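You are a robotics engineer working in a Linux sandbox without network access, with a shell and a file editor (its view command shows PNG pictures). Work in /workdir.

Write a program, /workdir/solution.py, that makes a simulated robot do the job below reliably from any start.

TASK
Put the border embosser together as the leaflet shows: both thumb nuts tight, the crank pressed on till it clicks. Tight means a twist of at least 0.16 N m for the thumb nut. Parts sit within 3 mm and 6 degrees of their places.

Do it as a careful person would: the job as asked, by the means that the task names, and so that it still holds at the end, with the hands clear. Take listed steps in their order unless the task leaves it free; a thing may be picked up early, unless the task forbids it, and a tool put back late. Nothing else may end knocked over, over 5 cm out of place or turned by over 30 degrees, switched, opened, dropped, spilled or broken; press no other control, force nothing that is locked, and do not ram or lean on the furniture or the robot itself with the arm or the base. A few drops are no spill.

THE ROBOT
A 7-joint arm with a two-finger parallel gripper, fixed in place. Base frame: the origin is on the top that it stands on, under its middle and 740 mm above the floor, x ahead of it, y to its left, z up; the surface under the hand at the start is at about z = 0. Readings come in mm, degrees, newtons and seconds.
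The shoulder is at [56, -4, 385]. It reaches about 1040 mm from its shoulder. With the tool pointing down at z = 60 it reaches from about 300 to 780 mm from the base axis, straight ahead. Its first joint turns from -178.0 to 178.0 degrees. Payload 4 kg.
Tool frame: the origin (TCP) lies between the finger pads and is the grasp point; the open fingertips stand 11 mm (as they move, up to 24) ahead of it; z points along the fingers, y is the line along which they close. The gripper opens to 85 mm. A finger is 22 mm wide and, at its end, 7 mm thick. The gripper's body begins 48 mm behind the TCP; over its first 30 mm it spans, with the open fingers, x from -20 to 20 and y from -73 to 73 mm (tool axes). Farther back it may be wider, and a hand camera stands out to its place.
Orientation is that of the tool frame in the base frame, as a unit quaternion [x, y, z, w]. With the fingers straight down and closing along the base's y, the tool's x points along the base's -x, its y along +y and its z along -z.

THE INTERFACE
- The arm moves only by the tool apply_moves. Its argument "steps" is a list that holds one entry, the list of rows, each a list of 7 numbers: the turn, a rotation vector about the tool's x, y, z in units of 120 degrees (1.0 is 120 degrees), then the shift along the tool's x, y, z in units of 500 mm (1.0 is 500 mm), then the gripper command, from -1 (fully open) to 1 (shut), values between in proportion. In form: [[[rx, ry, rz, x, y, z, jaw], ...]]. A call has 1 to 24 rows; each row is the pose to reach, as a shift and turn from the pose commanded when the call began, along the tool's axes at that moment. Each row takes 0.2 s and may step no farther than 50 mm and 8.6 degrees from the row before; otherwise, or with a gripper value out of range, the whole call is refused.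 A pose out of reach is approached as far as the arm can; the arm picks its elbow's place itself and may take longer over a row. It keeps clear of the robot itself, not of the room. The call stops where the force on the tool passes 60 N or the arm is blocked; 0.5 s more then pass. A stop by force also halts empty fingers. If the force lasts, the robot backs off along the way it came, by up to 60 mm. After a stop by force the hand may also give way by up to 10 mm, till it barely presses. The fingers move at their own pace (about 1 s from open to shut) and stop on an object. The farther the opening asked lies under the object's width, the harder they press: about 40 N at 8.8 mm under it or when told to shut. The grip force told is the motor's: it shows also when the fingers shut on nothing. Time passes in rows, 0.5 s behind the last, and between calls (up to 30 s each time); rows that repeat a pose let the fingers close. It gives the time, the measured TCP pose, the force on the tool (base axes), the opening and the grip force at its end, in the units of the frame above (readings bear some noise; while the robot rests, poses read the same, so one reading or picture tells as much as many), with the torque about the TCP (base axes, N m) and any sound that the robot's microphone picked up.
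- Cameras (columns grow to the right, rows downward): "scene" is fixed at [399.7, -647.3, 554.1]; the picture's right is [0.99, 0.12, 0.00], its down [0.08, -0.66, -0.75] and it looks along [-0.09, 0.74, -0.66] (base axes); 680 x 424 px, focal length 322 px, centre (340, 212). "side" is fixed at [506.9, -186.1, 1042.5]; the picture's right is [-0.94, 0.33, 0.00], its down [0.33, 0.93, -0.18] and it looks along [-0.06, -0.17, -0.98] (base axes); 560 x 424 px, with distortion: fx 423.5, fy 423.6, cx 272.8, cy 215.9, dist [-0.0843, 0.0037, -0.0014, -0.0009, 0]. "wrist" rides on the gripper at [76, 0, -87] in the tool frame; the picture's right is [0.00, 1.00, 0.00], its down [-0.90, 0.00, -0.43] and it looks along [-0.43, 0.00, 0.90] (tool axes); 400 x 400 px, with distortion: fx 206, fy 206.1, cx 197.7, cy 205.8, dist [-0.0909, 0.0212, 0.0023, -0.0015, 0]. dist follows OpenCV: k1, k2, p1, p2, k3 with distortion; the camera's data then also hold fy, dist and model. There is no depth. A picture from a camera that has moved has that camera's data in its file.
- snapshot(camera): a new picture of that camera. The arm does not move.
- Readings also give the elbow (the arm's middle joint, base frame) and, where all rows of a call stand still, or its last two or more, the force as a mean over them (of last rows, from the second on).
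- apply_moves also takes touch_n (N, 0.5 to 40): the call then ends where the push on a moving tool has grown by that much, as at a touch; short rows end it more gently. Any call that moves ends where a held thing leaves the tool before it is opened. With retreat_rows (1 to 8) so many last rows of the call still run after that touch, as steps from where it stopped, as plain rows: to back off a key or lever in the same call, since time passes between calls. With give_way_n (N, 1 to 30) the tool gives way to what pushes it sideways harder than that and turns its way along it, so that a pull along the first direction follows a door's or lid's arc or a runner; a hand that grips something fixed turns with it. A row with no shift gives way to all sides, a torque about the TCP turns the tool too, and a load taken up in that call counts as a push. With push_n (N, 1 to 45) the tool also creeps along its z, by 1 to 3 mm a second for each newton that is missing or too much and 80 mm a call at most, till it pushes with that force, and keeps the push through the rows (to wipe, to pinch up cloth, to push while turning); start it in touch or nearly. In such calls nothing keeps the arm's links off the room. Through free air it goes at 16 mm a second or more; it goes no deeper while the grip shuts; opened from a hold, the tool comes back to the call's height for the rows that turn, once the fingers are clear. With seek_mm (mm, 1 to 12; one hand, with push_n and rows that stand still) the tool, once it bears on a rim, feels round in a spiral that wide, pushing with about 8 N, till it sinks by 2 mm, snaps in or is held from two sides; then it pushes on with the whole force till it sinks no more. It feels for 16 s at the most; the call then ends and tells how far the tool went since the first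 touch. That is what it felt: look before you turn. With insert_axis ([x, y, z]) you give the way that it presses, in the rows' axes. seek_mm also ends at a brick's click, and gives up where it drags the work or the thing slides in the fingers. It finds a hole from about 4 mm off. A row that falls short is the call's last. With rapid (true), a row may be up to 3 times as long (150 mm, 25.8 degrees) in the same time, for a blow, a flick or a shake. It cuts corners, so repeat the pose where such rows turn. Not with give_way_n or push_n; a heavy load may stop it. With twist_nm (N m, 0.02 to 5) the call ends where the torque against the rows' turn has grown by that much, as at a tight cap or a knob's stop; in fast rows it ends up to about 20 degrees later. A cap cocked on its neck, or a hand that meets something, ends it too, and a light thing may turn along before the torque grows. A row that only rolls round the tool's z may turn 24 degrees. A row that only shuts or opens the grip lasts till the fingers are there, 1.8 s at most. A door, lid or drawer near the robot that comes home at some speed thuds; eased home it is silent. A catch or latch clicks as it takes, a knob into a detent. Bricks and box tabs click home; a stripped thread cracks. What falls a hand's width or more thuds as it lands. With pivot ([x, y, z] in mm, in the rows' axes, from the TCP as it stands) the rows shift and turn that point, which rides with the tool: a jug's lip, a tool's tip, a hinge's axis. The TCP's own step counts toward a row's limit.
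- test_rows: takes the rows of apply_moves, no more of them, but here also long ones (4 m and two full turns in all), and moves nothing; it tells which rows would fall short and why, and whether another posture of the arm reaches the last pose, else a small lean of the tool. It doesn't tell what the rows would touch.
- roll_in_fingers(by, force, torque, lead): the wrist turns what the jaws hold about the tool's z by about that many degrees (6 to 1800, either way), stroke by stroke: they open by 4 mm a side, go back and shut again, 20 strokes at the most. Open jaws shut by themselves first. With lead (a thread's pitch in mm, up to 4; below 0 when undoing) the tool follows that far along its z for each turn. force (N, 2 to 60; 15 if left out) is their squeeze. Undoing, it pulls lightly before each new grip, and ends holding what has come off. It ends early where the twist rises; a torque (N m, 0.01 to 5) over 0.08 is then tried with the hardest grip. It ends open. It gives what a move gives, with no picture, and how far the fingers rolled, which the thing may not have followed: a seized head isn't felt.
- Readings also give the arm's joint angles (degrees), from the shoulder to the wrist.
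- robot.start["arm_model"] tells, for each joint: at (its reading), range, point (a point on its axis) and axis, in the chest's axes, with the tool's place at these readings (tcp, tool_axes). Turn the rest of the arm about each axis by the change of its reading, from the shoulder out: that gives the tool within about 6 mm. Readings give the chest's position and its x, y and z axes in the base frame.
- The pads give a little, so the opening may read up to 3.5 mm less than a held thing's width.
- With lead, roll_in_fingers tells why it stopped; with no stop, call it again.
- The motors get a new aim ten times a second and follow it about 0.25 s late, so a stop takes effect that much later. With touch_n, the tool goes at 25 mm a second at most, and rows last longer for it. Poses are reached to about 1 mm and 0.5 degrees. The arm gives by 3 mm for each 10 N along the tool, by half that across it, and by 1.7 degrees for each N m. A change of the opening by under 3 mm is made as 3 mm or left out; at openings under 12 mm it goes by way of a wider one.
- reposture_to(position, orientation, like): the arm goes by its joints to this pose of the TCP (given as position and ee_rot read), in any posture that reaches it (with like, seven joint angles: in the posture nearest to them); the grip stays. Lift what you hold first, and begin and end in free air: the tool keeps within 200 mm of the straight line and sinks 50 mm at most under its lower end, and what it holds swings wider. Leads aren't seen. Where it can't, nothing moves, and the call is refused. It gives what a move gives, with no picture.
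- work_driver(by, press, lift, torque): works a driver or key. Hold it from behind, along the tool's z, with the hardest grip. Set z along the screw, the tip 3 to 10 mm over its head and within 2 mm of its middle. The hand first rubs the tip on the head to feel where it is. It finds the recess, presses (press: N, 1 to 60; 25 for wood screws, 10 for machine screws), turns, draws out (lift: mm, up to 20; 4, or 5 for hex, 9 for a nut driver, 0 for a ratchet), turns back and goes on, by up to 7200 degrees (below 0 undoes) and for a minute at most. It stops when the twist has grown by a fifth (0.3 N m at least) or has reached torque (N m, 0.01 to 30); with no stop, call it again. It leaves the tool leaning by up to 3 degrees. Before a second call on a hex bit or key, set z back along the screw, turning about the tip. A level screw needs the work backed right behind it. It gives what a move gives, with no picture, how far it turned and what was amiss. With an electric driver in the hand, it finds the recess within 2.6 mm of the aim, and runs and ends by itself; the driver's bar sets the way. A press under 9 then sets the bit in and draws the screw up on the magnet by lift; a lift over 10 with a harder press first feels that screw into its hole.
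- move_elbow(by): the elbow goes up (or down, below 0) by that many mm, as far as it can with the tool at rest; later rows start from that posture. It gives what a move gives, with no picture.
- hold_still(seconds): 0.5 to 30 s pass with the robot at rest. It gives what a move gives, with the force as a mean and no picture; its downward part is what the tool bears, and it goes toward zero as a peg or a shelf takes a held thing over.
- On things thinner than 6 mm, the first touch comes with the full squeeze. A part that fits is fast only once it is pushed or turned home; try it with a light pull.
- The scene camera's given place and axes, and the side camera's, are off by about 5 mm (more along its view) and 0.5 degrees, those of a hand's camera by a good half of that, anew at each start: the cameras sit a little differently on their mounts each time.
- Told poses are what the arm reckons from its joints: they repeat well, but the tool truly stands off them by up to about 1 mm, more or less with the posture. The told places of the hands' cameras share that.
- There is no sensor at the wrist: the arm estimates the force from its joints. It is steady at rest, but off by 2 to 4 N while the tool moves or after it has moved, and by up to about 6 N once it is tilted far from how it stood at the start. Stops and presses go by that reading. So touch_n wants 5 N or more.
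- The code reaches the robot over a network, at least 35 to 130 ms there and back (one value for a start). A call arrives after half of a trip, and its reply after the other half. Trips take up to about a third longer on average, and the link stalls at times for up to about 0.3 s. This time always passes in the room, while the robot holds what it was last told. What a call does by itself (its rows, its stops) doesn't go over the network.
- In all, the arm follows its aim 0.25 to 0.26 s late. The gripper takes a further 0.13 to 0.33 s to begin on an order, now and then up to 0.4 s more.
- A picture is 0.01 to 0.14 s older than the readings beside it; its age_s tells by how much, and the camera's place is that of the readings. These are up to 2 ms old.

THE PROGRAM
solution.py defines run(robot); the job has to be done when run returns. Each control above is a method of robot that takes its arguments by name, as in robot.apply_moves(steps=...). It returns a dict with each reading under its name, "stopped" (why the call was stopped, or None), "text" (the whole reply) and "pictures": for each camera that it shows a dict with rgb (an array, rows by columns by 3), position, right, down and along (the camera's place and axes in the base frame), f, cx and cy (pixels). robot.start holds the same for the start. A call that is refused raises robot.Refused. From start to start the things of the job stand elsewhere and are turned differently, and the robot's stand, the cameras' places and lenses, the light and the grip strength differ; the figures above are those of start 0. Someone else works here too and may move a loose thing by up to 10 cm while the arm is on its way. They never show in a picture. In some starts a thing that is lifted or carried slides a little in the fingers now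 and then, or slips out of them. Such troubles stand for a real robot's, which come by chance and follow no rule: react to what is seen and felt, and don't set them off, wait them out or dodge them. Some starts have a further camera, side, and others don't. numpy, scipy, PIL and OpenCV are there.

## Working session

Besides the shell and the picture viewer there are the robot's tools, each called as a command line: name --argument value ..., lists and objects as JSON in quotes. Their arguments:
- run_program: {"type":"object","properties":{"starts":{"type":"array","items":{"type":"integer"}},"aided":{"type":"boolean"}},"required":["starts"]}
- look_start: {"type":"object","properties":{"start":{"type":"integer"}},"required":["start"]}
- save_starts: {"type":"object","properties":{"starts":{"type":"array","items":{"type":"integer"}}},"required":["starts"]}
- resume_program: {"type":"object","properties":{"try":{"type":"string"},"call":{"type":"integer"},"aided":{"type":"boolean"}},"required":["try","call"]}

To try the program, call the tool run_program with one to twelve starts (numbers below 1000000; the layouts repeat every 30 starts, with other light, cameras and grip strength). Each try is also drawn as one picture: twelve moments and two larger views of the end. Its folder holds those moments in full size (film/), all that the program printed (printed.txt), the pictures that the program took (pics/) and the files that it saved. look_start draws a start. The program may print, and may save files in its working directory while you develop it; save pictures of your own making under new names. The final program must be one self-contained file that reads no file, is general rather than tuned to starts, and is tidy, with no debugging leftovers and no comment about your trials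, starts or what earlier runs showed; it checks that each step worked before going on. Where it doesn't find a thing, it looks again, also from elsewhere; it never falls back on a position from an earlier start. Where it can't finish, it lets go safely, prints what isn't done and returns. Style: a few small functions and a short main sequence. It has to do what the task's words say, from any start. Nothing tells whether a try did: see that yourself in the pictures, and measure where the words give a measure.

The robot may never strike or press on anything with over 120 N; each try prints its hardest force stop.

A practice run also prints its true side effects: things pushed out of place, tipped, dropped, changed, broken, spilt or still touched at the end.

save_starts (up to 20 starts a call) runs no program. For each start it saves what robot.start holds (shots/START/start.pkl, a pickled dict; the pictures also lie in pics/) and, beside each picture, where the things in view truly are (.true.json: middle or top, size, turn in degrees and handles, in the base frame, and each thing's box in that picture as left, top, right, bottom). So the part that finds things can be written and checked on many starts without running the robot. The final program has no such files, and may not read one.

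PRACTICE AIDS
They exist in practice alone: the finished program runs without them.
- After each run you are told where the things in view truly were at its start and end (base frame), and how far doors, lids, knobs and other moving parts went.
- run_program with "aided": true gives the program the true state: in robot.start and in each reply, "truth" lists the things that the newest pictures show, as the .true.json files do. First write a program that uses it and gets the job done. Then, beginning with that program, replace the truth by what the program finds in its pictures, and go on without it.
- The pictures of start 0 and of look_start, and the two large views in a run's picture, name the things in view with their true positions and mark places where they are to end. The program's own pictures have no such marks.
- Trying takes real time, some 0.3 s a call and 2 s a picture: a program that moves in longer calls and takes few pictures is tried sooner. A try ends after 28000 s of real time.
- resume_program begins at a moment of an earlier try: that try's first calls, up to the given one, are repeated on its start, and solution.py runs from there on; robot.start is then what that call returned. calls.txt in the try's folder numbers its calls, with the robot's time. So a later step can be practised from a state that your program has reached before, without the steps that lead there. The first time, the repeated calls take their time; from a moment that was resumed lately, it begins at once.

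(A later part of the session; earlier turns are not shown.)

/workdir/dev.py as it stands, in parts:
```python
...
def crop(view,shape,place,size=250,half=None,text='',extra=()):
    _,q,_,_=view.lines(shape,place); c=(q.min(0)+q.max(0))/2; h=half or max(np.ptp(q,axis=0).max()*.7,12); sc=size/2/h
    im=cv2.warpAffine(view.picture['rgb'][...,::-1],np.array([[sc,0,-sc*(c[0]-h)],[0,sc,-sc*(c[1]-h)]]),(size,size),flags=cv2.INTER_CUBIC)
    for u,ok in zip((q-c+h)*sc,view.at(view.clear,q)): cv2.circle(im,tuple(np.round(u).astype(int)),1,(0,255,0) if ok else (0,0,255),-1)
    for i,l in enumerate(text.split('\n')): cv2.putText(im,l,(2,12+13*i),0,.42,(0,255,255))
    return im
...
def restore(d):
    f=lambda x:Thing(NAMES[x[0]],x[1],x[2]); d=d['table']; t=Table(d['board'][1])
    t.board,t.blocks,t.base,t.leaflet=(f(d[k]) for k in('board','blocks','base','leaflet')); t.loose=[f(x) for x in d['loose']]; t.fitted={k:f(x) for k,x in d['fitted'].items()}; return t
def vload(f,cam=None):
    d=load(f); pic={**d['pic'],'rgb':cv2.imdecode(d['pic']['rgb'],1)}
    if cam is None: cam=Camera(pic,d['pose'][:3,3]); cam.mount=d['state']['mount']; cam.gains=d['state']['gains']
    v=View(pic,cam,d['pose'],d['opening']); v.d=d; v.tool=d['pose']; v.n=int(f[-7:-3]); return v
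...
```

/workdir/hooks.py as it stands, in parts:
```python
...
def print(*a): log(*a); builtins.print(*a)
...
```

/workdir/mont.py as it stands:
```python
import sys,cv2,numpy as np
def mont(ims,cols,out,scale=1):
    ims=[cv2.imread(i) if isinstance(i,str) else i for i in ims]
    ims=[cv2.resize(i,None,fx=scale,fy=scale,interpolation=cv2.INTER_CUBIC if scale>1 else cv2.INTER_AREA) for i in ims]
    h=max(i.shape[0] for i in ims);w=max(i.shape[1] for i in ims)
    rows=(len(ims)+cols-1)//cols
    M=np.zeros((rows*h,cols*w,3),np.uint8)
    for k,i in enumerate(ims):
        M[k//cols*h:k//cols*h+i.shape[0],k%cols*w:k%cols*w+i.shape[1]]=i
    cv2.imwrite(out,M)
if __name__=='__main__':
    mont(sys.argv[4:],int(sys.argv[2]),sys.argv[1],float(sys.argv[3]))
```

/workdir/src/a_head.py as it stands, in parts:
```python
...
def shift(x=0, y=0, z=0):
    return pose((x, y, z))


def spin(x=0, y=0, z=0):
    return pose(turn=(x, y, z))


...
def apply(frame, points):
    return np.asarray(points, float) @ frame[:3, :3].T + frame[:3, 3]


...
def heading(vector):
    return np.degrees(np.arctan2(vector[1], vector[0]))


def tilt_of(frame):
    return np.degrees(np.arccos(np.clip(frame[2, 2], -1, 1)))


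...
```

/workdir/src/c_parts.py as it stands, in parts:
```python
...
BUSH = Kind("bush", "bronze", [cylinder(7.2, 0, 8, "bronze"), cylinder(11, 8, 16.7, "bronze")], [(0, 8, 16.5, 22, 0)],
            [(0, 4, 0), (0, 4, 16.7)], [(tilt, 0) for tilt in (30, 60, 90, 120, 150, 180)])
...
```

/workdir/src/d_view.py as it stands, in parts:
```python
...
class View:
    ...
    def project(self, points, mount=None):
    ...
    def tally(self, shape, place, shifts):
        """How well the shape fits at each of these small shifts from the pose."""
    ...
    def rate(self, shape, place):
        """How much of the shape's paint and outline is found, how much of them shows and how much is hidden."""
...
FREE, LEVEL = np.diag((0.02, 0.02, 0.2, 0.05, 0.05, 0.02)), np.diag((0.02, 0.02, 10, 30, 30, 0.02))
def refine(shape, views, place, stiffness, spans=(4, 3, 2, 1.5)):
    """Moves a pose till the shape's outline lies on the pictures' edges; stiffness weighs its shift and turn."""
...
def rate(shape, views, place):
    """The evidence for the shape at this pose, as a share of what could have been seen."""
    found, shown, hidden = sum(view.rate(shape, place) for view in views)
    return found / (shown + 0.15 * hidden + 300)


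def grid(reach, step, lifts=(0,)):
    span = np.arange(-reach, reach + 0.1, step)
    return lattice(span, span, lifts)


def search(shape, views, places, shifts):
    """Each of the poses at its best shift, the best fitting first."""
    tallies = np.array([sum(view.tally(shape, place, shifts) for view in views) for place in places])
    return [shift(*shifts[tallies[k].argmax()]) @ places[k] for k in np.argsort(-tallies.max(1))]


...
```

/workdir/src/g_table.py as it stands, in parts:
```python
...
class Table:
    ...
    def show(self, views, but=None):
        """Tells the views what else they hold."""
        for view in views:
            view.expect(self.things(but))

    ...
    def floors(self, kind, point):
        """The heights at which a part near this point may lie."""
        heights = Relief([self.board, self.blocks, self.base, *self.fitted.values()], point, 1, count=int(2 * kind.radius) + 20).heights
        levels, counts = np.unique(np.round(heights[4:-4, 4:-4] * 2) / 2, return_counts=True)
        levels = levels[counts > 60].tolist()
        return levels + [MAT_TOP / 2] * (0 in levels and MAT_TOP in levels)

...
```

View /workdir/start0/pics/000_scene.png

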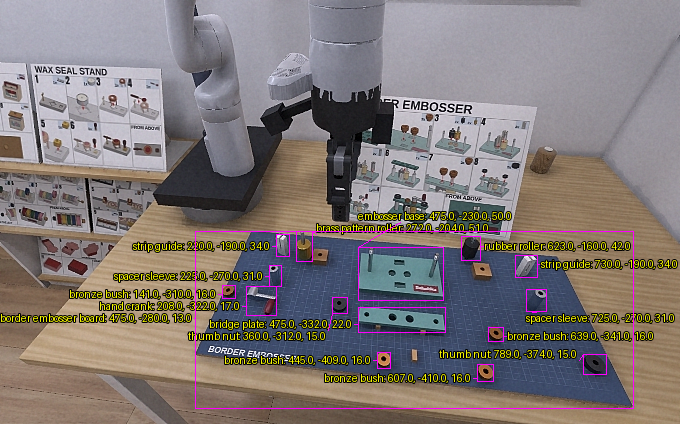

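```bash
cd /workdir && ls -lt | head -12 && for r in 023 024 025; do echo == $r; cut -c1-330 runs/${r}_start41/log.txt | grep -v ELBOW | tail -32; done; cat x2.py; tail -50 solution.py | cut -c1-200
```

```text
total 3336
drwxr-xr-x 43 agent agent    4096 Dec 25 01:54 runs
-rw-r--r--  1 agent agent   83978 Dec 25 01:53 solution.py
-rw-r--r--  1 agent agent     584 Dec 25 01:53 x1.py
-rw-r--r--  1 agent agent     389 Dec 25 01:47 x0.py
-rw-r--r--  1 agent agent    1740 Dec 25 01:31 lg.py
-rw-r--r--  1 agent agent     228 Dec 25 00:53 l0
-rw-r--r--  1 agent agent     655 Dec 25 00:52 d21.py
-rw-r--r--  1 agent agent    2254 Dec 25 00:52 d13.py
-rw-r--r--  1 agent agent    1161 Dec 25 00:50 l1
-rw-r--r--  1 agent agent    1190 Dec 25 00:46 d20.py
-rw-r--r--  1 agent agent    6069 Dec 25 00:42 hooks.py
== 023
back ([425.0, 280.0, 50.0], -180.0) n([487.0, 280.0, 93.0], 42.0) F[-1.3, 0.3, 0.0] p[ 0.  -0.6 -0.3]
turn True ([425.0, 280.0, 50.0], -180.0) n([487.0, 280.0, 92.0], 158.0) F[-2.7, -2.4, -1.0] p[-1.5  0.9 -1.3]
back ([425.0, 280.0, 50.0], -180.0) n([487.0, 280.0, 92.0], 139.0) F[-2.6, -0.3, 0.2] p[ 3.  -1.9  1.3]
turn True ([425.0, 280.0, 50.0], -180.0) n([487.0, 281.0, 92.0], -105.0) F[-3.8, 1.8, 2.6] p[-1.4  3.8  0.1]
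back ([425.0, 280.0, 50.0], 180.0) n([487.0, 280.0, 92.0], -79.0) F[-0.8, -1.0, -0.8] p[ 1.1 -6.9 -2.1]
turn True ([426.0, 278.0, 50.0], 178.0) n([488.0, 275.0, 91.0], 36.0) F[-0.6, 0.8, -1.1] p[-0.6 -2.3 -2.1]
back ([426.0, 278.0, 50.0], 178.0) n([488.0, 275.0, 91.0], 26.0) F[-1.5, -1.1, 1.0] p[ 0.  -0.3  0. ]
turn True ([428.0, 281.0, 50.0], -179.0) n([490.0, 282.0, 90.0], 141.0) F[-2.2, -10.6, 0.2] p[ 1.5 -0.6 -0.7]
back ([428.0, 281.0, 50.0], -179.0) n([490.0, 282.0, 90.0], 130.0) F[-1.5, -1.9, -0.2] p[-1.   6.2 -0.6]
turn True ([428.0, 283.0, 50.0], -178.0) n([490.0, 286.0, 89.0], -115.0) F[0.3, -6.1, -2.0] p[ 1.4  1.7 -1.4]
back ([428.0, 283.0, 50.0], -178.0) n([490.0, 286.0, 89.0], -131.0) F[-1.3, -0.4, -0.3] p[-0.2 -0.  -0.3]
turn True ([428.0, 279.0, 50.0], 179.0) n([490.0, 278.0, 88.0], -15.0) F[5.3, 4.2, -0.4] p[ 1.9 -2.1  0.2]
back ([428.0, 279.0, 50.0], 179.0) n([490.0, 278.0, 88.0], 75.0) F[-0.8, -0.6, -0.6] p[-4.7 -0.3 -3.7]
turn True ([424.0, 285.0, 50.0], -177.0) n([486.0, 288.0, 88.0], -169.0) F[-4.0, -3.9, -8.1] p[-1.4  0.3 -3.8]
back ([426.0, 285.0, 50.0], -177.0) n([488.0, 288.0, 88.0], -84.0) F[1.6, 3.2, -0.5] p[2.9 0.3 6.6]
turn True ([428.0, 280.0, 50.0], 179.0) n([490.0, 279.0, 87.0], 32.0) F[2.2, 6.7, 12.2] p[0.9 1.9 6.1]
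back ([428.0, 280.0, 50.0], 179.0) n([490.0, 279.0, 87.0], 54.0) F[4.3, -1.7, 9.0] p[-0.5 -5.9 -6.2]
turn False ([428.0, 280.0, 50.0], 179.0) n([490.0, 279.0, 87.0], 44.0) F[0.9, 0.7, -0.2] p[ 2.7 -2.3 -4.2]
back ([427.0, 279.0, 50.0], 178.0) n([489.0, 277.0, 87.0], 26.0) F[-1.5, -1.0, 0.6] p[-3.5  2.7  3.1]
turn True ([427.0, 282.0, 50.0], -180.0) n([489.0, 283.0, 86.0], 141.0) F[-2.6, -11.6, 8.4] p[ 1.3 -3.5  1.9]
back ([427.0, 283.0, 50.0], -179.0) n([489.0, 283.0, 86.0], -127.0) F[-3.7, -3.1, 0.8] p[-1.1  8.7 -5.2]
turn True ([427.0, 287.0, 50.0], -176.0) n([489.0, 291.0, 86.0], -11.0) F[0.4, -4.0, -8.4] p[ 0.8  7.4 -3.9]
back ([428.0, 283.0, 50.0], -179.0) n([490.0, 283.0, 86.0], -29.0) F[-2.7, -1.1, -1.3] p[-0.4 -0.7  5. ]
turn False ([428.0, 283.0, 50.0], -179.0) n([490.0, 283.0, 85.0], -90.0) F[0.6, -1.0, -0.1] p[-3.2  0.8  0.9]
back ([428.0, 283.0, 50.0], -179.0) n([490.0, 283.0, 85.0], -90.0) F[-0.3, 0.0, 0.0] p[ 0.6 -2.5 -1. ]
turn False ([428.0, 279.0, 50.0], 177.0) n([490.0, 276.0, 85.0], -94.0) F[-0.1, 1.2, 1.5] p[-0.4 -2.7 -0.3]
back ([428.0, 279.0, 50.0], 177.0) n([490.0, 276.0, 85.0], -94.0) F[-0.9, -0.7, -1.1] p[ 0.1 -0.   0. ]
  #720 apply_moves {'twist_nm': 0.4} stopped in row 10: the held thing left the tool; the commanded pose is now the measured on {} F [-2.0, -0.4, -0.7]
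turn False ([416.0, 275.0, 50.0], 174.0) n([478.0, 268.0, 85.0], -99.0) F[-2.0, -0.4, -0.7] p[8.3 2.7 1.1]
  #733 sits True [-1.  -0.5 -0.1] s0.41  [err [1.2 0.7 0.5] t0] base 0.38
  #737 reposture_to {}  {} F [0.6, -1.5, -0.6]
#737 t1036 cpu2 end
== 024
  #626 roll_in_fingers {}  {'fingers rolled': 600.0, 'strokes': 5} F [-0.5, -2.0, -1.2]
876.9 ([425.0, 280.0], -180.0) n(91.0, 163.0) F[-0.5, -2.0, -1.2] p[-0.9 -0.5 -0.8] None
  #628 roll_in_fingers {}  {'fingers rolled': 600.0, 'strokes': 5} F [-1.5, 0.2, -1.1]
925.3 ([425.0, 280.0], -180.0) n(89.0, -75.0) F[-1.5, 0.2, -1.1] p[-1.2 -0.9 -1.8] None
  #630 roll_in_fingers {}  {'fingers rolled': 600.0, 'strokes': 4} F [0.4, 0.3, -1.2]
974.6 ([425.0, 280.0], -180.0) n(87.0, 45.0) F[0.4, 0.3, -1.2] p[-1.4 -0.8 -3.2] None
  #632 roll_in_fingers {} the twist at the wrist rose to the torque asked for {'fingers rolled': 470.0, 'strokes': 5} F [0.3, 1.7, -0.9]
1028.0 ([425.0, 280.0], -180.0) n(85.0, -82.0) F[0.3, 1.7, -0.9] p[-0.8 -1.  -3.6] the twist at the wrist rose to the torque asked for
  #634 roll_in_fingers {} the twist at the wrist rose to the torque asked for {'fingers rolled': 0.0, 'strokes': 2} F [-2.0, 0.6, 0.5]
1040.0 ([425.0, 280.0], -180.0) n(85.0, -85.0) F[-2.0, 0.6, 0.5] p[-0.6 -1.2 -3.5] the twist at the wrist rose to the torque asked for
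  #636 roll_in_fingers {} the twist at the wrist rose to the torque asked for {'fingers rolled': 1.0, 'strokes': 2} F [-0.5, -0.3, -0.7]
1052.2 ([425.0, 280.0], -180.0) n(85.0, -88.0) F[-0.5, -0.3, -0.7] p[-0.2 -1.6 -3.5] the twist at the wrist rose to the torque asked for
  #638 roll_in_fingers {} the twist at the wrist rose to the torque asked for {'fingers rolled': 1.0, 'strokes': 2} F [-1.0, -3.1, -0.6]
1064.6 ([425.0, 280.0], -180.0) n(85.0, -89.0) F[-1.0, -3.1, -0.6] p[-0.1 -1.6 -3.4] the twist at the wrist rose to the torque asked for
  #649 sits True [-1.   0.1  0. ] s0.42  [err [1.9 0.7 0.5] t0] base 0.50
  #653 reposture_to {}  {} F [-0.5, -0.9, -1.2]
#653 t1081 cpu2 end
== 025
#622 t0 cpu1 == tighten 
back [ 0.3  1.  -0.2] True -80 ([425.0, 280.0], -180.0) n(93.0, -122.0) F[-3.8, -3.6, 1.1] p[-0.7 -0.6 -0.6]
back [0.2 0.2 0.2] True -80 ([425.0, 280.0], -180.0) n(92.0, 55.0) F[-6.2, -3.8, 3.5] p[-0.5 -0.  -0.1]
back [ 0.2 -0.5 -0.4] True -80 ([426.0, 280.0], -180.0) n(91.0, -128.0) F[-3.6, -1.9, 2.8] p[-0.8  0.1 -0.9]
back [-0.7  1.   0. ] True -80 ([426.0, 280.0], -180.0) n(91.0, 50.0) F[-3.1, -2.8, 0.3] p[-0.1 -0.5 -0.2]
back [0.  0.4 0.3] True -80 ([426.0, 281.0], -180.0) n(90.0, -133.0) F[-2.7, -2.2, -0.9] p[-0.2 -0.  -0.2]
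back [ 0.2 -0.2 -0.1] True -80 ([426.0, 281.0], -180.0) n(90.0, 44.0) F[-3.0, -4.4, 0.0] p[-0.6  0.4 -0.7]
back [-0.1 -0.1  0.1] True -80 ([426.0, 281.0], -180.0) n(89.0, -139.0) F[-0.6, 0.0, 0.4] p[-0.4  0.1 -0.5]
back [ 0.6 -0.3  0. ] True -80 ([426.0, 281.0], -180.0) n(88.0, 38.0) F[-2.0, -4.2, -0.2] p[-0.7  0.6 -0.7]
back [-0.2  0.5 -0.9] True -80 ([426.0, 281.0], -180.0) n(88.0, -145.0) F[-0.6, -0.2, -4.3] p[-0.2  0.3 -1.4]
back [-0.4  0.2 -0.1] True -80 ([426.0, 280.0], 180.0) n(87.0, 32.0) F[-1.3, -3.6, -0.5] p[ 0.4 -1.2 -0.3]
back [ 0.  -0.1 -1.1] True -80 ([426.0, 280.0], 180.0) n(86.0, -151.0) F[-2.2, -3.4, 4.2] p[ 0.2 -0.7 -0.5]
back [-0.2  0.4  0.2] True -80 ([426.0, 280.0], 180.0) n(86.0, 26.0) F[0.3, -3.7, -0.4] p[ 0.2 -1.  -0.3]
back [-0.3  0.6  0.4] False -4 ([426.0, 281.0], 180.0) n(85.0, -81.0) F[-1.6, -2.3, 1.6] p[ 0.4 -0.   0.1]
back [-0.1 -0.3 -0.5] False 77 ([426.0, 281.0], 180.0) n(85.0, -89.0) F[-2.9, -1.0, 2.4] p[-0.3 -0.2 -0.5]
back [ 0.1 -0.1  0.5] True -79 ([426.0, 281.0], 180.0) n(85.0, -92.0) F[-0.5, -1.8, 0.2] p[ 0.1 -0.3 -0.3]
back [-0.4  0.9  0.1] False 73 ([426.0, 281.0], 180.0) n(85.0, -93.0) F[-2.1, -1.0, -0.3] p[-0.3  0.2 -0.1]
back [0.7 0.1 0. ] False 70 ([426.0, 281.0], 180.0) n(85.0, -93.0) F[-2.0, -1.9, -1.2] p[-0.1  0.4 -0.2]
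back [ 0.2 -0.5  0.1] False 23 ([426.0, 281.0], 180.0) n(85.0, -94.0) F[-0.7, -2.1, 1.0] p[ 0.3 -0.2  0.2]
back [ 0.6 -0.1 -0.2] False 55 ([426.0, 281.0], 180.0) n(85.0, -95.0) F[-0.8, -0.5, -1.5] p[-0.1  0.6 -0.2]
back [ 0.2  0.2 -0.3] True -79 ([426.0, 281.0], 180.0) n(85.0, -97.0) F[-1.3, -2.2, -0.1] p[-0.1 -0.1 -0.4]
  #768 sits True [-0.8  0.2  0.2] s0.35  [err [1.8 0.5 0.5] t0] base 0.55
  #772 reposture_to {}  {} F [-1.3, -2.8, -1.4]
#772 t1152 cpu2 end
def side(arm):
    w=apply(arm.pose,(0,0,-WRIST)); e=np.array(arm.reply['elbow']); top=elbow_for(w)
    return f"{(e-top)@np.cross(UP,unit((w-SHOULDER)*(1,1,0))):.0f}/{(e-top)[2]:.0f}"
def run(robot):
    arm=Arm(robot); P=np.array([500,-150,260.]); 
    for fix in (0,1):
      for az,lean,roll in ((90,55,0),(-90,70,90),(0,70,0),(135,50,-90),(45,70,60)):
        arm.recentre(downward(P)); 
        goal=shift(*P)@spin(*np.cross(UP,apply(spin(z=heading(P-SHOULDER)+az),(1,0,0)))*-lean)@shift(*-P)@downward(P,roll)
        rows=between(arm.pose,goal); o=[]; t0=arm.reply['time_s']
        if not arm.can_follow(rows): o.append('cannot')
        for k in range(0,len(rows),3):
            arm.follow(rows[k:k+3]); o.append(side(arm))
            if fix: p=arm.pose; arm.read(robot.move_elbow(by=200)); o[-1]+='>'+side(arm)+'(%.1f)'%distance(p,arm.pose)
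        log(fix,az,lean,roll,reachable(goal),*o,np.array(arm.reply['joint angles']),'t%.0f'%(arm.reply['time_s']-t0),'err%.1f'%distance(goal,arm.pose))
    log(arm.reply['text'][:200])
hook(Table,'is_gone',lambda r,t,p,v:r and log(f'  #{G.calls} GONE',desc(p)))
hook(Table,'sits',lambda r,t,p,place,v:log(f'  #{G.calls} sits',r,p.middle-apply(place,p.shape.middle),'s%.2f'%p.share,tru(Thing(p.shape,place)),'base %.2f'%t.base.share))
hook(Worker,'pick',lambda r,w,p,pl:log(f'  #{G.calls} picked off',(r-inverse(pl.grip))[:3,3],'op',w.arm.opening,w.arm.reply['finger_force']))
hook(gl,'find_held',lambda r,k,v,tool,h:log(f'  #{G.calls} held change',(r-h)[:3,3],'%.1f'%turn_of(r@inverse(h))[1],tru(Thing(k,tool@r))))
hook(Worker,'lower',lambda r,w,tool,seat,aside:log(f'  #{G.calls} lower',r,w.arm.pose[:3,3]-tool[:3,3]))
hook(gl,'plan_move',planned)
hook(gl,'twist_stroke',lambda r,arm,*a:builtins.print(f' {r:.2f}',end='',file=open('log.txt','a')))
hook(gl,'fill_seat',None,mark('fill_seat'))
for n in ('tighten','press_crank'): hook(gl,n,None,lambda w,p,s,n=n:mark(n)(w))
_init=Worker.__init__
def init(s,robot): _init(s,robot); G.w=s
Worker.__init__=init
def print(*a): log(*a); builtins.print(*a)
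_run=run
def run(robot):
    try: _run(Spy(robot))
    except Exception: log(traceback.format_exc())
    log(f'#{G.calls} t{G.t:.0f} cpu{time.process_time():.0f} end')

import base64
ST=pickle.loads(base64.b64decode(b'gASVZw4AAAAAAAB9lCiMBW1vdW50lIwWbnVtcHkuX2NvcmUubXVsdGlhcnJheZSMDF9yZWNvbnN0cnVjdJSTlIwFbnVtcHmUjAduZGFycmF5lJOUSwCFlEMBYpSHlFKUKEsBSwRLBIaUaAWMBWR0eXBllJOUjAJmOJSJi
G.calls=621
def _rinit(s,robot):
    s.robot,s.arm=robot,Arm(robot); G.w=s
    pic=robot.snapshot(camera='wrist')['pictures']['wrist']
    class R: start=dict(robot.start,pictures=dict(wrist=pic))
    arm=s.arm; _init(s,R); s.robot,s.arm=robot,arm
    s.camera.mount,s.camera.gains,s.arm.jaws,s.table=ST['mount'],ST['gains'],ST['jaws'],restore(ST)
Worker.__init__=_rinit
Worker.get_ready=lambda s:None
def bt(w):
    w.robot.snapshot(camera='scene'); b=[t for t in G.truth if t['name']=='embosser base']; n=[t for t in G.truth if 'nut' in t['name'] and t['centre'][2]>60]
    r=w.arm.reply
    return f"{b and (b[0]['centre'][:2],b[0]['yaw'])} n{n and (n[0]['centre'][2],n[0]['yaw'])} F{r['wrist_force']} p{w.arm.pose[:3,3]-G.c}"
def assemble(w):
    tighten(w,w.table.fitted[11],SEATS[11])
def twist_stroke(arm, centre):
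    G.c=centre
    def at(roll):
        return downward(centre - UP * PITCH * (85 - roll) / 360, roll)
    arm.jaws = 38
    arm.follow(between(arm.pose,at(85))+[at(85)])
    p=arm.pose[:3,3]-centre
    arm.grip(19)
    free = arm.follow([at(roll) for roll in np.linspace(85, -80, 23)[1:]], twist_nm=0.35)
    log('back',p,free,'%.0f'%roll_of(arm.pose),bt(G.w))
    arm.follow([at(roll_of(arm.pose) - turn) for turn in range(3, 19, 3)])
    loaded = arm.reply["moment"][2]
    arm.grip(38)
    return loaded - arm.reply["moment"][2] + 0.2 * (not free)
```

```bash
cd /workdir && python3 lg.py runs/022_start38 runs/022_start48 | cut -c1-200
```

```text
===== runs/022_start38
  #70 review BUSH [-229. -235.1 1.9] t177 s0.39 [err [-0.1 -0.4 1.9] t180]
  stock: PLATE [0.4 -101.8 14. ] t0 s1.00 CRANK [-231.2 -140.1 9.5] t89 s0.56 BUSH [266.3 -188.7 9.9] t2 s0.57 BUSH [-229. -235.1 1.9] t177 s0.39 MISSING [] 
S0  #85 FAILED in pick: the fingers did not close on the bush; pos [159.1 418.5 41.7] op 12.9
  #95 review BUSH [247.6 -207. -5.3] t70 s0.04 [err [-31.7 104. -13.3] t0] REJECTED
S5  plan stage [120. -160. -0.] t0 cost 1.3 w12 tip [4. 0. 17.5] lean 14/14 gaps 7/7
  #276 held change [-0.5 0.1 -1.3] 0.0 [err [0.2 0.6 1.7] t0]
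S7  #366 {'push_n': 12} it sank and bears again, or is held from two sides{'': [-0.6, 0.7, -0.2]}
S8  #399 {'push_n': 12} it sank and bears again, or is held from two sides{'': [-1.3, 0.2, -8.3]}
S9  plan stage [100. -160. 18.2] t180 cost 13.7 w22 tip [4. 0. 12.5] lean 13/12 gaps 7/7
  #441 review BUSH [99. -160.7 10.6] t179 s0.48 [err [-0.2 -0.2 2.6] t180]
  plan stage [152.7 -154.4 15.2] t100 cost 13.5 w22 tip [6. 0. 7.5] lean 60/19 gaps 7/7
  #454 held change [-0.5 0.1 -1.1] -0.1 [err [1.8 -1.9 1.8] t100]
  #465 review BUSH [159.9 -152.5 4.3] t0 s0.16 [err [-2.1 1.5 -5.7] t59] REJECTED
  #513 review BUSH [158.9 -152.1 4.3] t0 s0.21 [err [-0.4 1.2 -5.7] t59] REJECTED
  stock: CRANK [-231.1 -140.4 9.4] t92 s0.50 MISSING ['bush'] 
S10  #593 review BUSH [158.9 -151.7 4.3] t0 s0.21 [err [-0.6 1.2 -5.7] t59] REJECTED
  #601 review BUSH [158.9 -151.8 4.3] t0 s0.23 [err [-0.6 1.3 -5.7] t59]
  stock: CRANK [-231.2 -139.9 9.4] t92 s0.50 BUSH [158.9 -151.8 4.3] t0 s0.23 MISSING [] 
  #609 review BUSH [161.3 -150.3 6.5] t22 s0.32 [err [-2.9 -0.2 -3.5] t59]
  #616 FAILED in pick: the fingers did not close on the bush; pos [269. 387.6 37.7] op 16.8
  #626 review BUSH [163. -150.4 8.3] t0 s0.21 [err [-1.7 0.9 -2.7] t90] REJECTED
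  #674 review BUSH [162.1 -150. 4.4] t0 s0.22 [err [-1.9 -0.3 -6.6] t90]
  stock: CRANK [-232.3 -138.3 9.4] t92 s0.50 BUSH [162.1 -150. 4.4] t0 s0.22 MISSING [] 
  #682 review BUSH [162.2 -151.5 8.3] t0 s0.22 [err [-2. 1.2 -2.7] t90]
  #689 FAILED in pick: the fingers did not close on the bush; pos [261.5 381.2 42.1] op 16.5
  #699 review BUSH [165. -151. 10.] t141 s0.28 [err [-1.8 0.6 -1. ] t90]
  plan stage [103.3 -153.7 15.2] t100 cost 10.0 w22 tip [2. 0. 13.5] lean 15/26 gaps 7/7
  #712 held change [0.3 0.2 0. ] -0.1 [err [-0.1 2.2 0.4] t56]
  #713 lower True [0.2 0.1 -3.5]
  #723 review BUSH [112.8 -157.9 8.4] t0 s0.21 [err [0.4 1.9 -1.6] t59] REJECTED
  #771 review BUSH [118. -156.4 4.9] t19 s0.31 [err [-3.7 0.6 -5.1] t59]
  stock: CRANK [-231.2 -140.1 9.4] t92 s0.50 BUSH [118. -156.4 4.9] t19 s0.31 MISSING [] 
  #779 review BUSH [119. -156.1 4.2] t24 s0.32 [err [-4.7 0.2 -5.8] t59]
  #786 FAILED in pick: the fingers did not close on the bush; pos [316.2 390.8 36.4] op 16.8
  #796 review BUSH [118.6 -155.2 0.4] t0 s0.21 [err [-2.3 -1.7 -10.6] t90] REJECTED
  #844 review BUSH [118.1 -157.3 9.3] t139 s0.27 [err [-1.8 0.7 -1.7] t90]
  stock: CRANK [-231.2 -140. 9.4] t92 s0.50 BUSH [118.1 -157.3 9.3] t139 s0.27 MISSING [] 
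  #852 review BUSH [118.3 -157.5 9.4] t140 s0.29 [err [-1.9 0.8 -1.6] t90]
  plan stage [152.7 -154.4 15.2] t100 cost 9.4 w22 tip [-2. 0. 7.5] lean 42/2 gaps 7/7
  #865 held change [-0.2 -0.1 -3.5] -0.0 [err [-0.3 2.6 3. ] t57]
  plan stage [110. -160. -0.] t0 cost 2.9 w22 tip [-2. 0. 8.5] lean 35/21 gaps 7/7
S13  plan stage [-150.8 -66.9 11.2] t90 cost 8.7 w14 tip [41. -2. 34.5] lean 14/15 gaps 7/7
  #1156 review CRANK [-132.2 -89.7 8.4] t99 s0.54 [err [0.1 -0.3 -0.6] t90]
  plan stage [132.3 -118.6 11.2] t90 cost 6.8 w14 tip [41. -2. 33.5] lean 15/6 gaps 7/7
  #1180 review CRANK [109. -137.2 9.5] t96 s0.51 [err [-0.2 -0.3 0.5] t90]
  plan stage [108.5 -149.5 11.2] t90 cost 6.5 w14 tip [41. -2. 33.5] lean 19/13 gaps 7/7
  #1204 review CRANK [136.1 -162.3 10.6] t92 s0.52 [err [-0.4 0.7 1.6] t90]
  plan stage [9. -185.5 0. ] t0 cost 9.5 w14 tip [41. 2. 26.5] lean 50/42 gaps 7/7
  #1217 held change [0.2 -0.4 2. ] 0.2 [err [0.2 0.4 0.5] t2]
  #1259 {'push_n': 35} {'heard': 'snap'}
  #1269 sits False [0.2 -0.3 3.4] s0.40 [err [-0.2 1. -2.6] t0] base 0.48
  #1284 sits False [0.1 -0.2 3.4] s0.38 [err [0. -0.1 -2.6] t0] base 0.47
  #1299 sits False [0.3 -0.2 3.8] s0.39 [err [0.2 0.3 -2.6] t0] base 0.46
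  #1299 FAILED in press_crank: the crank has not clicked home; pos [381.1 278.9 220.9] op 85.2
 The embosser is not finished: the crank has not clicked home
 #1303 t1733 cpu169 end
elbow -159 183
===== runs/022_start48
  stock: PLATE [-0. -101.6 14. ] t0 s1.00 CRANK [-86.6 -167.1 8.6] t93 s0.54 NUT [-16. -181.6 8.4] t1 s0.43 BUSH [253.6 -113.1 10.2] t4 s0.46 MISSING [] 
S4  #229 {'push_n': 12} it sank and bears again, or is held from two sides{'': [-1.2, -0.5, -7.3]}
S5  plan stage [170. -160. -0.] t0 cost 1.3 w12 tip [4. 0. 17.5] lean 14/14 gaps 7/7
  #260 held change [0. -0.1 0.2] 0.0 [err [-0.3 -0.6 1.9] t0]
S6  #318 {'push_n': 12} it sank and bears again, or is held from two sides{'': [0.8, -0.7, -54.6]}
S7  #346 {} the held thing left the tool{}
  #346 FAILED in travel: the arm was stopped on its way; pos [296.1 257.6 128.6] op 8.9
  #356 review SLEEVE [142.7 -7.7 23.3] t0 s-0.22 [err [82.4 -30.7 0.3] t0] REJECTED
  #404 review SLEEVE [-165.6 184.5 7.7] t95 s0.30 [err [104.4 -183.9 -31.3] t0]
  stock: PLATE [0.7 -101.3 14. ] t0 s1.00 CRANK [-85.9 -166.9 8.6] t93 s0.54 NUT [-15.2 -181.3 8.4] t1 s0.43 BUSH [254.4 -112.6 10.2] t4 s0.46 SLEEVE [-165.6 184.5 7.7] t95 s0.30 MISSING [] 
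  #412 review SLEEVE [-163.5 198.7 5.6] t98 s0.32 [err [102.3 -198. -33.4] t0]
  no plan
  #420 review SLEEVE [-157.8 216.5 -0.7] t92 s0.35 [err [96.7 -215.9 -39.7] t0]
  no plan
  #428 review SLEEVE [-160.1 224.3 3.1] t86 s0.35 [err [98.9 -223.6 -35.9] t0]
  no plan
  #436 review SLEEVE [-160.8 232.4 4.5] t89 s0.35 [err [99.7 -231.7 -34.5] t0]
  no plan
  #444 review SLEEVE [-160.2 238.4 4. ] t88 s0.35 [err [99. -237.7 -35. ] t0]
  no plan
  #452 review SLEEVE [-160.2 251.1 4.7] t85 s0.35 [err [99.1 -250.4 -34.3] t0]
  no plan
  #460 review SLEEVE [-158. 259.2 2.2] t89 s0.35 [err [96.9 -258.5 -36.8] t0]
  no plan
  #468 review SLEEVE [-157.9 279.6 3.4] t86 s0.36 [err [96.8 -278.9 -35.6] t0]
  no plan
  #476 review SLEEVE [-155.5 284.3 -0.1] t91 s0.34 [err [94.5 -283.6 -39.1] t0]
  no plan
  #484 review SLEEVE [-154.8 309.7 1.4] t85 s0.37 [err [93.9 -309. -37.6] t0]
  no plan
  #492 review SLEEVE [-153.4 310.2 -0.9] t90 s0.41 [err [92.4 -309.5 -39.9] t0]
  no plan
  #492 FAILED in fill_seat: the spacer sleeve is not in its place (there is no way to take the spacer sleeve); pos [569.4 -57.1 276.2] op 85.1
 The embosser is not finished: the spacer sleeve is not in its place (there is no way to take the spacer sleeve)
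 #496 t668 cpu165 end
elbow -126 0
```

```bash
cd /workdir && cat > d22.py <<'E'
from dev import *
run='runs/022_start38'
ims=[]
for n in (461,465,605,609,622,626,695,699,719,723,848,852):
    v=vload(f'{run}/v{n:04d}.pk'); W=restore(v.d['state'])
    T=[t for t in v.d['truth'] if 'bush' in t['name'] and t['tilt']>20]
    if not T: continue
    t=T[0]; 
    if n==461: print(t)
    c=v.project(np.array(t['centre'],float)); h=32; sc=300/2/h
    im=cv2.warpAffine(v.picture['rgb'][...,::-1],np.array([[sc,0,-sc*(c[0]-h)],[0,sc,-sc*(c[1]-h)]]),(300,300),flags=cv2.INTER_CUBIC)
    cv2.putText(im,f"{n} t{t['tilt']} y{t['yaw']}",(2,12),0,.45,(0,255,255)); ims.append(im)
cv2.imwrite('v/a.png',np.vstack([np.hstack(ims[k:k+4]) for k in range(0,len(ims),4)]))
E
OMP_NUM_THREADS=1 python3 d22.py
```

```text
{'name': 'bronze bush', 'centre': [267.0, 381.0, 18.0], 'size': [22.0, 22.0, 17.0], 'yaw': 86.0, 'tilt': 59, 'foot_top_z': [0.0, 35.0]}
```

View /workdir/v/a.png

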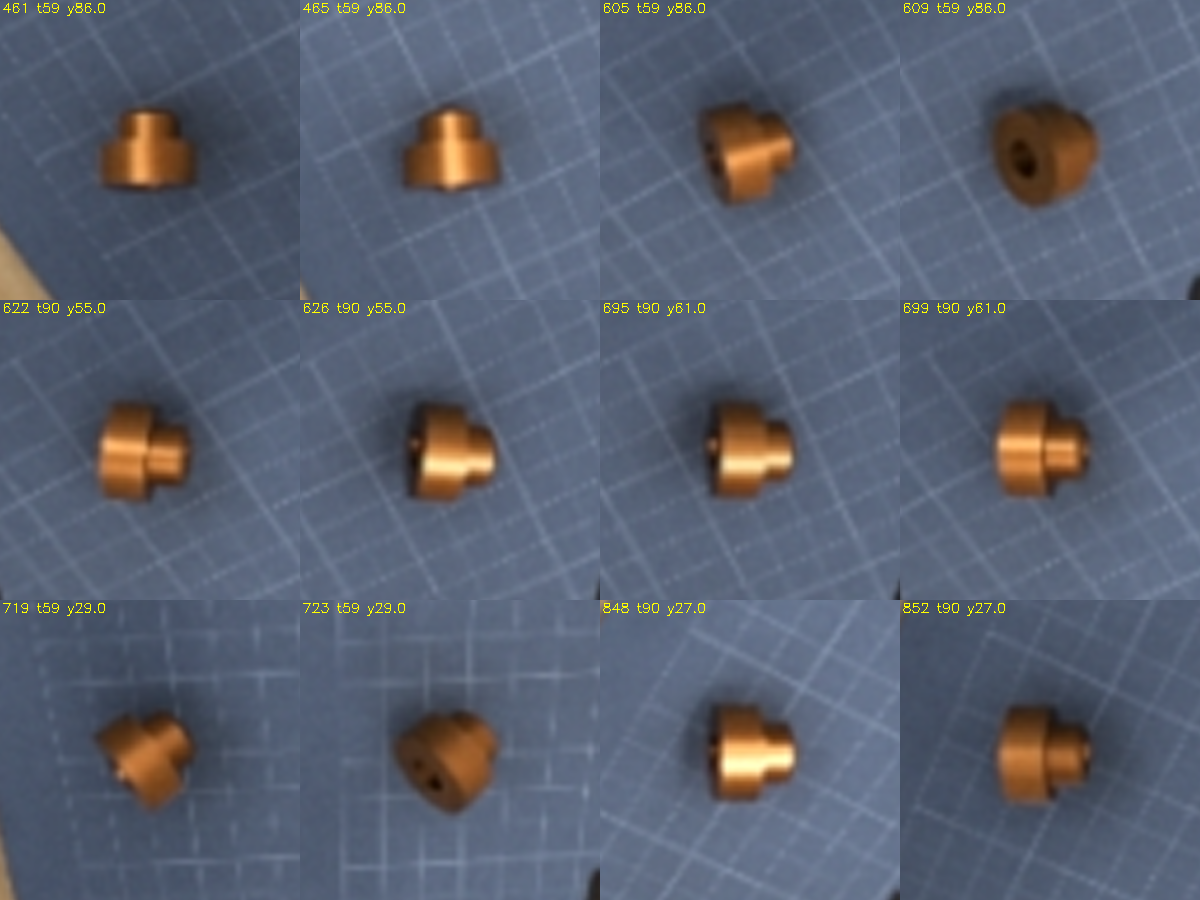

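```bash
cd /workdir && cat > d23.py <<'E'
from dev import *
run='runs/022_start38'
ims=[]
for a,b in ((461,465),(605,609),(622,626),(719,723)):
    V=[vload(f'{run}/v{n:04d}.pk') for n in (a,b)]; W=restore(V[1].d['state'])
    t=[t for t in V[1].d['truth'] if 'bush' in t['name'] and t['tilt']>20][0]; c=np.array(t['centre'],float)
    P=[p for p in W.loose if p.shape is BUSH]; p=min(P,key=lambda p:np.linalg.norm(p.middle-c))
    W.show(V,p); K=BUSH
    best=[]
    for yaw in range(0,360,15):
        R=spin(z=yaw)@spin(y=t['tilt']); pl=shift(*c)@R@shift(*-K.middle)
        pl=refine(K,V,pl,LEVEL); best.append((rate(K,V,pl),yaw,pl))
    s,yaw,pl=max(best,key=lambda x:x[0]); print(a,'true-init',round(s,2),yaw,apply(pl,K.middle)-c,'tally',sum(v.tally(K,pl,np.zeros((1,3))) for v in V))
    point=apply(p.pose,K.mark); fl=W.floors(K,point); print('  floors',fl,'point-c',point-c)
    places=search(K,V,[shift(*point[:2])@r for r in K.rests],grid(18,2,fl))
    for q in places[:6]:
        r=refine(K,V,q,FREE); print('   t%.0f h%.0f'%(tilt_of(q),heading(q[:3,2])),apply(q,K.middle)-c,sum(v.tally(K,q,np.zeros((1,3))) for v in V),'-> t%.0f s%.2f'%(tilt_of(r),rate(K,V,r)))
    ims+=[crop(v,K,pl,300) for v in V]
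cv2.imwrite('v/a.png',np.vstack([np.hstack(ims[k:k+4]) for k in range(0,len(ims),4)]))
E
OMP_NUM_THREADS=1 python3 d23.py
```

```text
461 true-init 0.4 135 [ 0.18 -0.08 -0.  ] tally [957.13]
  floors [0.0, 8.0, 4.0] point-c [-1.78  9.22  4.15]
   t150 h150 [-1.37  0.99 -1.28] [1175.31] -> t151 s0.21
   t180 h0 [-1.75  1.22 -1.65] [1045.47] -> t170 s0.21
   t150 h120 [-1.54 -1.19 -1.28] [1097.71] -> t160 s0.20
   t150 h180 [ 0.7   1.22 -1.28] [1055.64] -> t159 s0.20
   t150 h90 [ 0.22 -1.25  2.72] [1019.92] -> t146 s0.19
   t150 h-150 [0.63 1.46 2.72] [1003.59] -> t143 s0.18
605 true-init 0.4 150 [0.5 0.3 0. ] tally [1057.54]
  floors [0.0, 8.0, 4.0] point-c [-0.58  1.3  -4.67]
   t150 h180 [-0.11  1.3   2.72] [1193.42] -> t145 s0.25
   t150 h-120 [-0.34  1.71  2.72] [1163.7] -> t149 s0.28
   t150 h-150 [-0.17  1.54  2.72] [1105.75] -> t149 s0.26
   t180 h0 [-2.56 -0.7  -1.65] [1100.63] -> t165 s0.27
   t150 h150 [-0.17  1.07  2.72] [1021.88] -> t152 s0.24
   t120 h-120 [-0.16  2.03 -0.32] [1004.62] -> t124 s0.23
622 true-init 0.43 150 [-0.2  -0.69  0.01] tally [1005.46]
  floors [0.0, 8.0, 4.0] point-c [ 0.61  0.98 -3.57]
   t150 h-120 [0.85 1.39 1.72] [1167.23] -> t146 s0.26
   t150 h-60 [-1.62  1.39  1.72] [1108.98] -> t156 s0.23
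   t150 h-90 [-1.39  1.45  1.72] [1108.58] -> t144 s0.26
   t150 h-30 [-1.79  1.21  1.72] [1012.32] -> t156 s0.23
   t180 h0 [-3.36 -1.02 -2.65] [1028.1] -> t171 s0.23
   t150 h180 [-0.92  0.98  1.72] [1017.36] -> t142 s0.26
719 true-init 0.42 120 [-0.53 -0.42  0.  ] tally [1005.78]
  floors [0.0, 8.0, 4.0] point-c [4.04 4.14 0.19]
   t150 h150 [ 0.45 -0.09  2.72] [1167.19] -> t144 s0.23
   t150 h180 [0.51 0.14 2.72] [1207.44] -> t141 s0.23
   t150 h120 [ 0.27 -0.26  2.72] [1166.5] -> t155 s0.23
   t180 h0 [-1.94  0.14 -1.65] [1017.69] -> t175 s0.22
   t150 h-150 [0.45 0.38 2.72] [1045.95] -> t142 s0.20
   t150 h60 [-4.2  -0.26 -1.28] [1018.04] -> t150 s0.21
```

View /workdir/v/a.png

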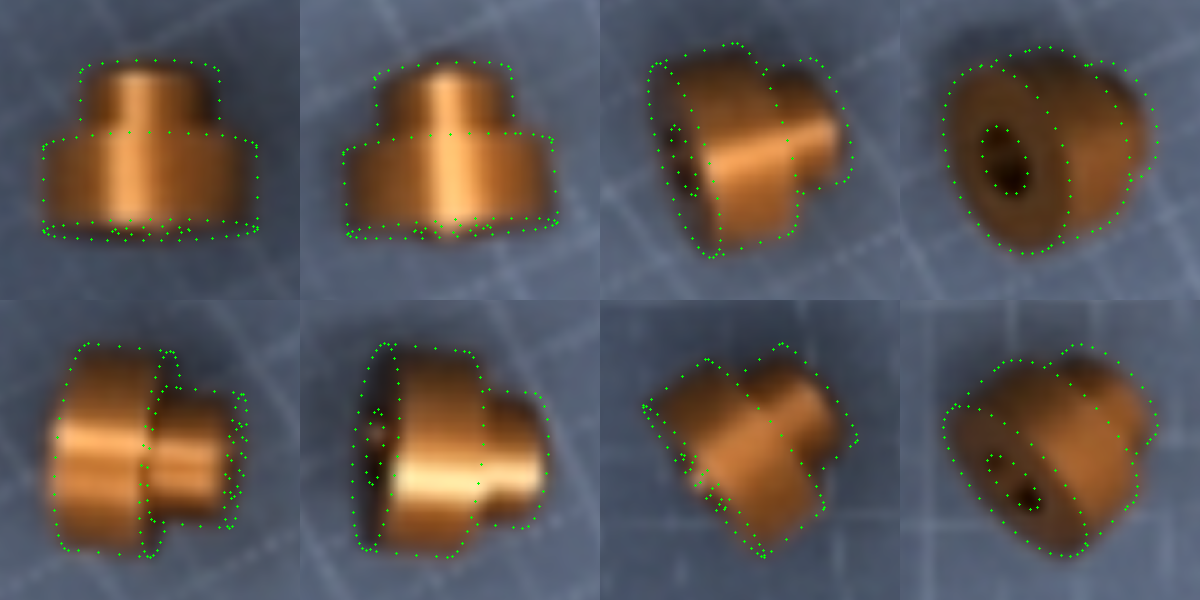

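```bash
cd /workdir && python3 lg.py runs/022_start47 | cut -c1-190 | head -40; python3 lg.py runs/022_start41 | cut -c1-190 | head -40; ls runs/008_* runs/009_* -d; ls runs/009_start15 | head -50 | tr '\n' ' '
```

```text
===== runs/022_start47
  stock: PLATE [0. -101.8 14. ] t0 s1.00 CRANK [-171.9 -156.2 9.2] t89 s0.54 BUSH [67.4 -210.1 1.8] t58 s0.45 NUT [-285.1 -206.5 2.8] t38 s0.50 MISSING [] 
S4  #221 {'push_n': 12} {'': [-2.4, -0.6, -0.9]}
S6  #286 {'push_n': 12} {'': [-0.4, -7.2, -1.0]}
  #286 lower True [-0.2 -6.7 -0.4]
  #296 sits False [-0.7 -2.1 -0. ] s0.04 [err [-0.5 7.5 0.2] t0] base 0.34
  #319 {'push_n': 12} it sank and bears again, or is held from two sides{'': [-2.7, 4.3, -20.7]}
  #319 lower False [-2.3 4.9 46.8]
  #325 {'push_n': 12} it sank and bears again, or is held from two sides{'': [-4.6, 4.0, -20.9]}
  #325 lower False [-4.4 4.4 46.1]
  #331 {'push_n': 12} it sank and bears again, or is held from two sides{'': [-3.3, 3.5, -20.7]}
  #331 lower False [-2.7 4. 46. ]
  #332 FAILED in put: the spacer sleeve did not go in; pos [485.4 281.8 141.2] op 18.0
  #360 {'push_n': 12} it sank and bears again, or is held from two sides{'': [-0.2, -7.0, -12.1]}
  #360 lower False [0.4 -6.1 54.7]
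  #364 held change [0.3 0.1 1.4] -0.2 [err [0.6 0.2 -2.1] t10]
  #366 {'push_n': 12} it sank and bears again, or is held from two sides{'': [-0.3, 0.9, -22.4]}
  #366 lower False [0.6 2.2 44.2]
  #370 held change [-0. -0. -3.1] 0.1 [err [0.6 -0.2 0.5] t1]
  #372 {'push_n': 12} it sank and bears again, or is held from two sides{'': [0.5, 1.2, -8.8]}
  #372 lower False [0.7 0.9 46.3]
  #373 FAILED in put: the spacer sleeve did not go in; pos [486.7 274. 143.2] op 18.0
  #401 {'push_n': 12} it sank and bears again, or is held from two sides{'': [0.2, 0.8, -8.1]}
  #401 lower False [-0.1 0.4 47.2]
  #407 {'push_n': 12} {'': [-0.4, -6.4, -0.1]}
  #407 lower False [-0.3 -6. 47.1]
  #413 {'push_n': 12} it sank and bears again, or is held from two sides{'': [-0.9, -5.1, -21.1]}
  #413 lower False [-1.2 -4.2 47.2]
  #414 FAILED in put: the spacer sleeve did not go in; pos [488.7 271. 140.8] op 18.0
  #442 {'push_n': 12} {'': [-0.3, -1.9, -0.3]}
  #442 lower False [-0.2 -1.4 46.2]
  #448 {'push_n': 12} it sank and bears again, or is held from two sides{'': [0.9, -0.5, -8.2]}
  #448 lower False [1.1 -0.3 46.5]
  #454 {'push_n': 12} it sank and bears again, or is held from two sides{'': [0.4, 0.2, -8.2]}
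  #454 lower False [0.9 -0.5 46.3]
  #455 FAILED in put: the spacer sleeve did not go in; pos [487.8 266. 145.5] op 18.0
  #483 {'push_n': 12} {'': [0.1, -1.5, -0.2]}
  #483 lower False [0.6 -0.9 46.8]
  #489 {'push_n': 12} it sank and bears again, or is held from two sides{'': [0.0, -0.6, -8.3]}
  #489 lower False [0.1 -0.5 47.2]
===== runs/022_start41
  #94 review GUIDE [-226.6 38.7 5.2] t92 s0.04 [err [-169.2 101. 3.2] t90] REJECTED
  stock: CRANK [-324.1 -77.9 10.8] t88 s0.58 BUSH [249.5 -153.3 10. ] t1 s0.50 BRASS [-243.3 36.5 14.5] t92 s0.45 MISSING ['strip guide'] 
S0  #109 FAILED in pick: the fingers did not close on the bush; pos [455.3 451. 40.7] op 13.3
  #119 review BUSH [-78.7 -179.6 9.7] t7 s0.51 [err [0. -0.3 1.7] t0]
  #119 review BUSH [-49.5 -150.1 8.4] t0 s-0.14 [err [-7.1 11.1 0.4] t0] REJECTED
S3  plan stage [126.8 -48.7 16.2] t90 cost 6.1 w30 tip [-2. 0. 29.5] lean 8/6 gaps 7/7
  plan stage [-170. 30. 0.5] t0 cost 6.4 w30 tip [-4. 0. 31.5] lean 50/42 gaps 7/7
  #263 {'push_n': 12} it sank and bears again, or is held from two sides{'': [-2.2, 1.2, -16.2]}
S5  stock: CRANK [-323.9 -77.8 10.8] t88 s0.58 BUSH [-78.5 -179.4 9.7] t7 s0.51 GUIDE [-397. 139.3 3.4] t92 s0.46 MISSING [] 
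  plan stage [140. -80. 0.] t0 cost 7.9 w12 tip [2. 0. 19.5] lean 34/56 gaps 7/7
  #391 held change [-1.7 -0. -0.6] -0.0 [err [-0.5 0.7 2. ] t0]
S7  #481 {'push_n': 12} it sank and bears again, or is held from two sides{'': [-0.8, 0.7, -0.1]}
S8  #514 {'push_n': 12} {'': [1.1, -0.4, -1.7]}
  #524 sits True [-1.2 -0.1 0.1] s0.35 [err [1.7 0.8 -0.5] t0] base 0.51
S11  #611 {'push_n': 12} it sank and bears again, or is held from two sides{'': [-0.8, -0.2, -4.8]}
  #621 sits True [-1.1 -0.5 -0.3] s0.43 [err [1.9 1. 0.7] t0] base 0.51
S12  #731 lower True [0.3 -0.2 -3.5]
  #741 sits False [-1. -0.8 -0. ] s-0.45 [err [2.9 -3.5 78.7] t0] base 0.14
  #749 review NUT [62.2 -4.3 17.4] t166 s0.14 [err [2.6 0.8 10.4] t0] REJECTED
  stock: CRANK [-323.3 -77.8 10.8] t88 s0.58 MISSING ['thumb nut'] 
  stock: CRANK [-323.3 -77.8 10.8] t88 s0.58 MISSING ['thumb nut'] 
  #877 review NUT [-52.7 46.8 32.3] t73 s0.15 [err [-9.2 -45.8 -45.7] t1] REJECTED
  stock: CRANK [-323.3 -77.8 10.8] t88 s0.58 MISSING ['thumb nut'] 
  stock: CRANK [-323.3 -77.8 10.8] t88 s0.58 MISSING ['thumb nut'] 
  #917 FAILED in locate: no thumb nut was found; pos [801.3 199.5 204.2] op 85.3
  stock: CRANK [-323.3 -77.8 10.8] t88 s0.58 MISSING ['thumb nut'] 
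  #982 test: would fall short: row 5, 6, 7, 8, 9, 10, 11, 12, 13, 14, 15 (row 5: the arm would meet the robot's body; short by 11.0 mm and 0.0 degrees; another posture of the arm reaches the
  stock: CRANK [-323.3 -77.8 10.8] t88 s0.58 MISSING ['thumb nut'] 
  stock: CRANK [-323.3 -77.8 10.8] t88 s0.58 MISSING ['thumb nut'] 
  stock: CRANK [-323.3 -77.8 10.8] t88 s0.58 MISSING ['thumb nut'] 
  #1080 FAILED in locate: no thumb nut was found; pos [807.8 180. 204.7] op 85.3
  #1128 review NUT [61.8 -4.8 11.4] t19 s0.20 [err [3. 1.2 4.4] t0] REJECTED
  stock: CRANK [-323.3 -77.8 10.8] t88 s0.58 MISSING ['thumb nut'] 
  #1176 review NUT [63.4 -5.8 8.9] t11 s0.21 [err [1.4 2.3 1.9] t0] REJECTED
  stock: CRANK [-323.3 -77.8 10.8] t88 s0.58 MISSING ['thumb nut'] 
  stock: CRANK [-323.3 -77.8 10.8] t88 s0.58 MISSING ['thumb nut'] 
  stock: CRANK [-323.3 -77.8 10.8] t88 s0.58 MISSING ['thumb nut'] 
  #1256 FAILED in locate: no thumb nut was found; pos [775.6 153. 203.9] op 85.3
  stock: CRANK [-323.3 -77.8 10.8] t88 s0.58 MISSING ['thumb nut'] 
runs/008_start10
runs/008_start17
runs/009_start11
runs/009_start12
runs/009_start13
runs/009_start15
runs/009_start2
runs/009_start21
runs/009_start6
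runs/009_start9
all.tru cal0.pkl cal1.pkl cal2.pkl calls.txt film film.png hi0.pkl hi1.pkl hi2.pkl lo0.pkl lo1.pkl lo2.pkl lo3.pkl log.txt near0.tru near0_0.pkl near0_1.pkl near1.tru near1_0.pkl near1_1.pkl near2.tru near2_0.pkl near2_1.pkl near3.tru near3_0.pkl near3_1.pkl near4.tru near4_0.pkl near4_1.pkl near5.tru near5_0.pkl near5_1.pkl near6.tru near6_0.pkl near6_1.pkl pics printed.txt setup.pk solution.py 
```

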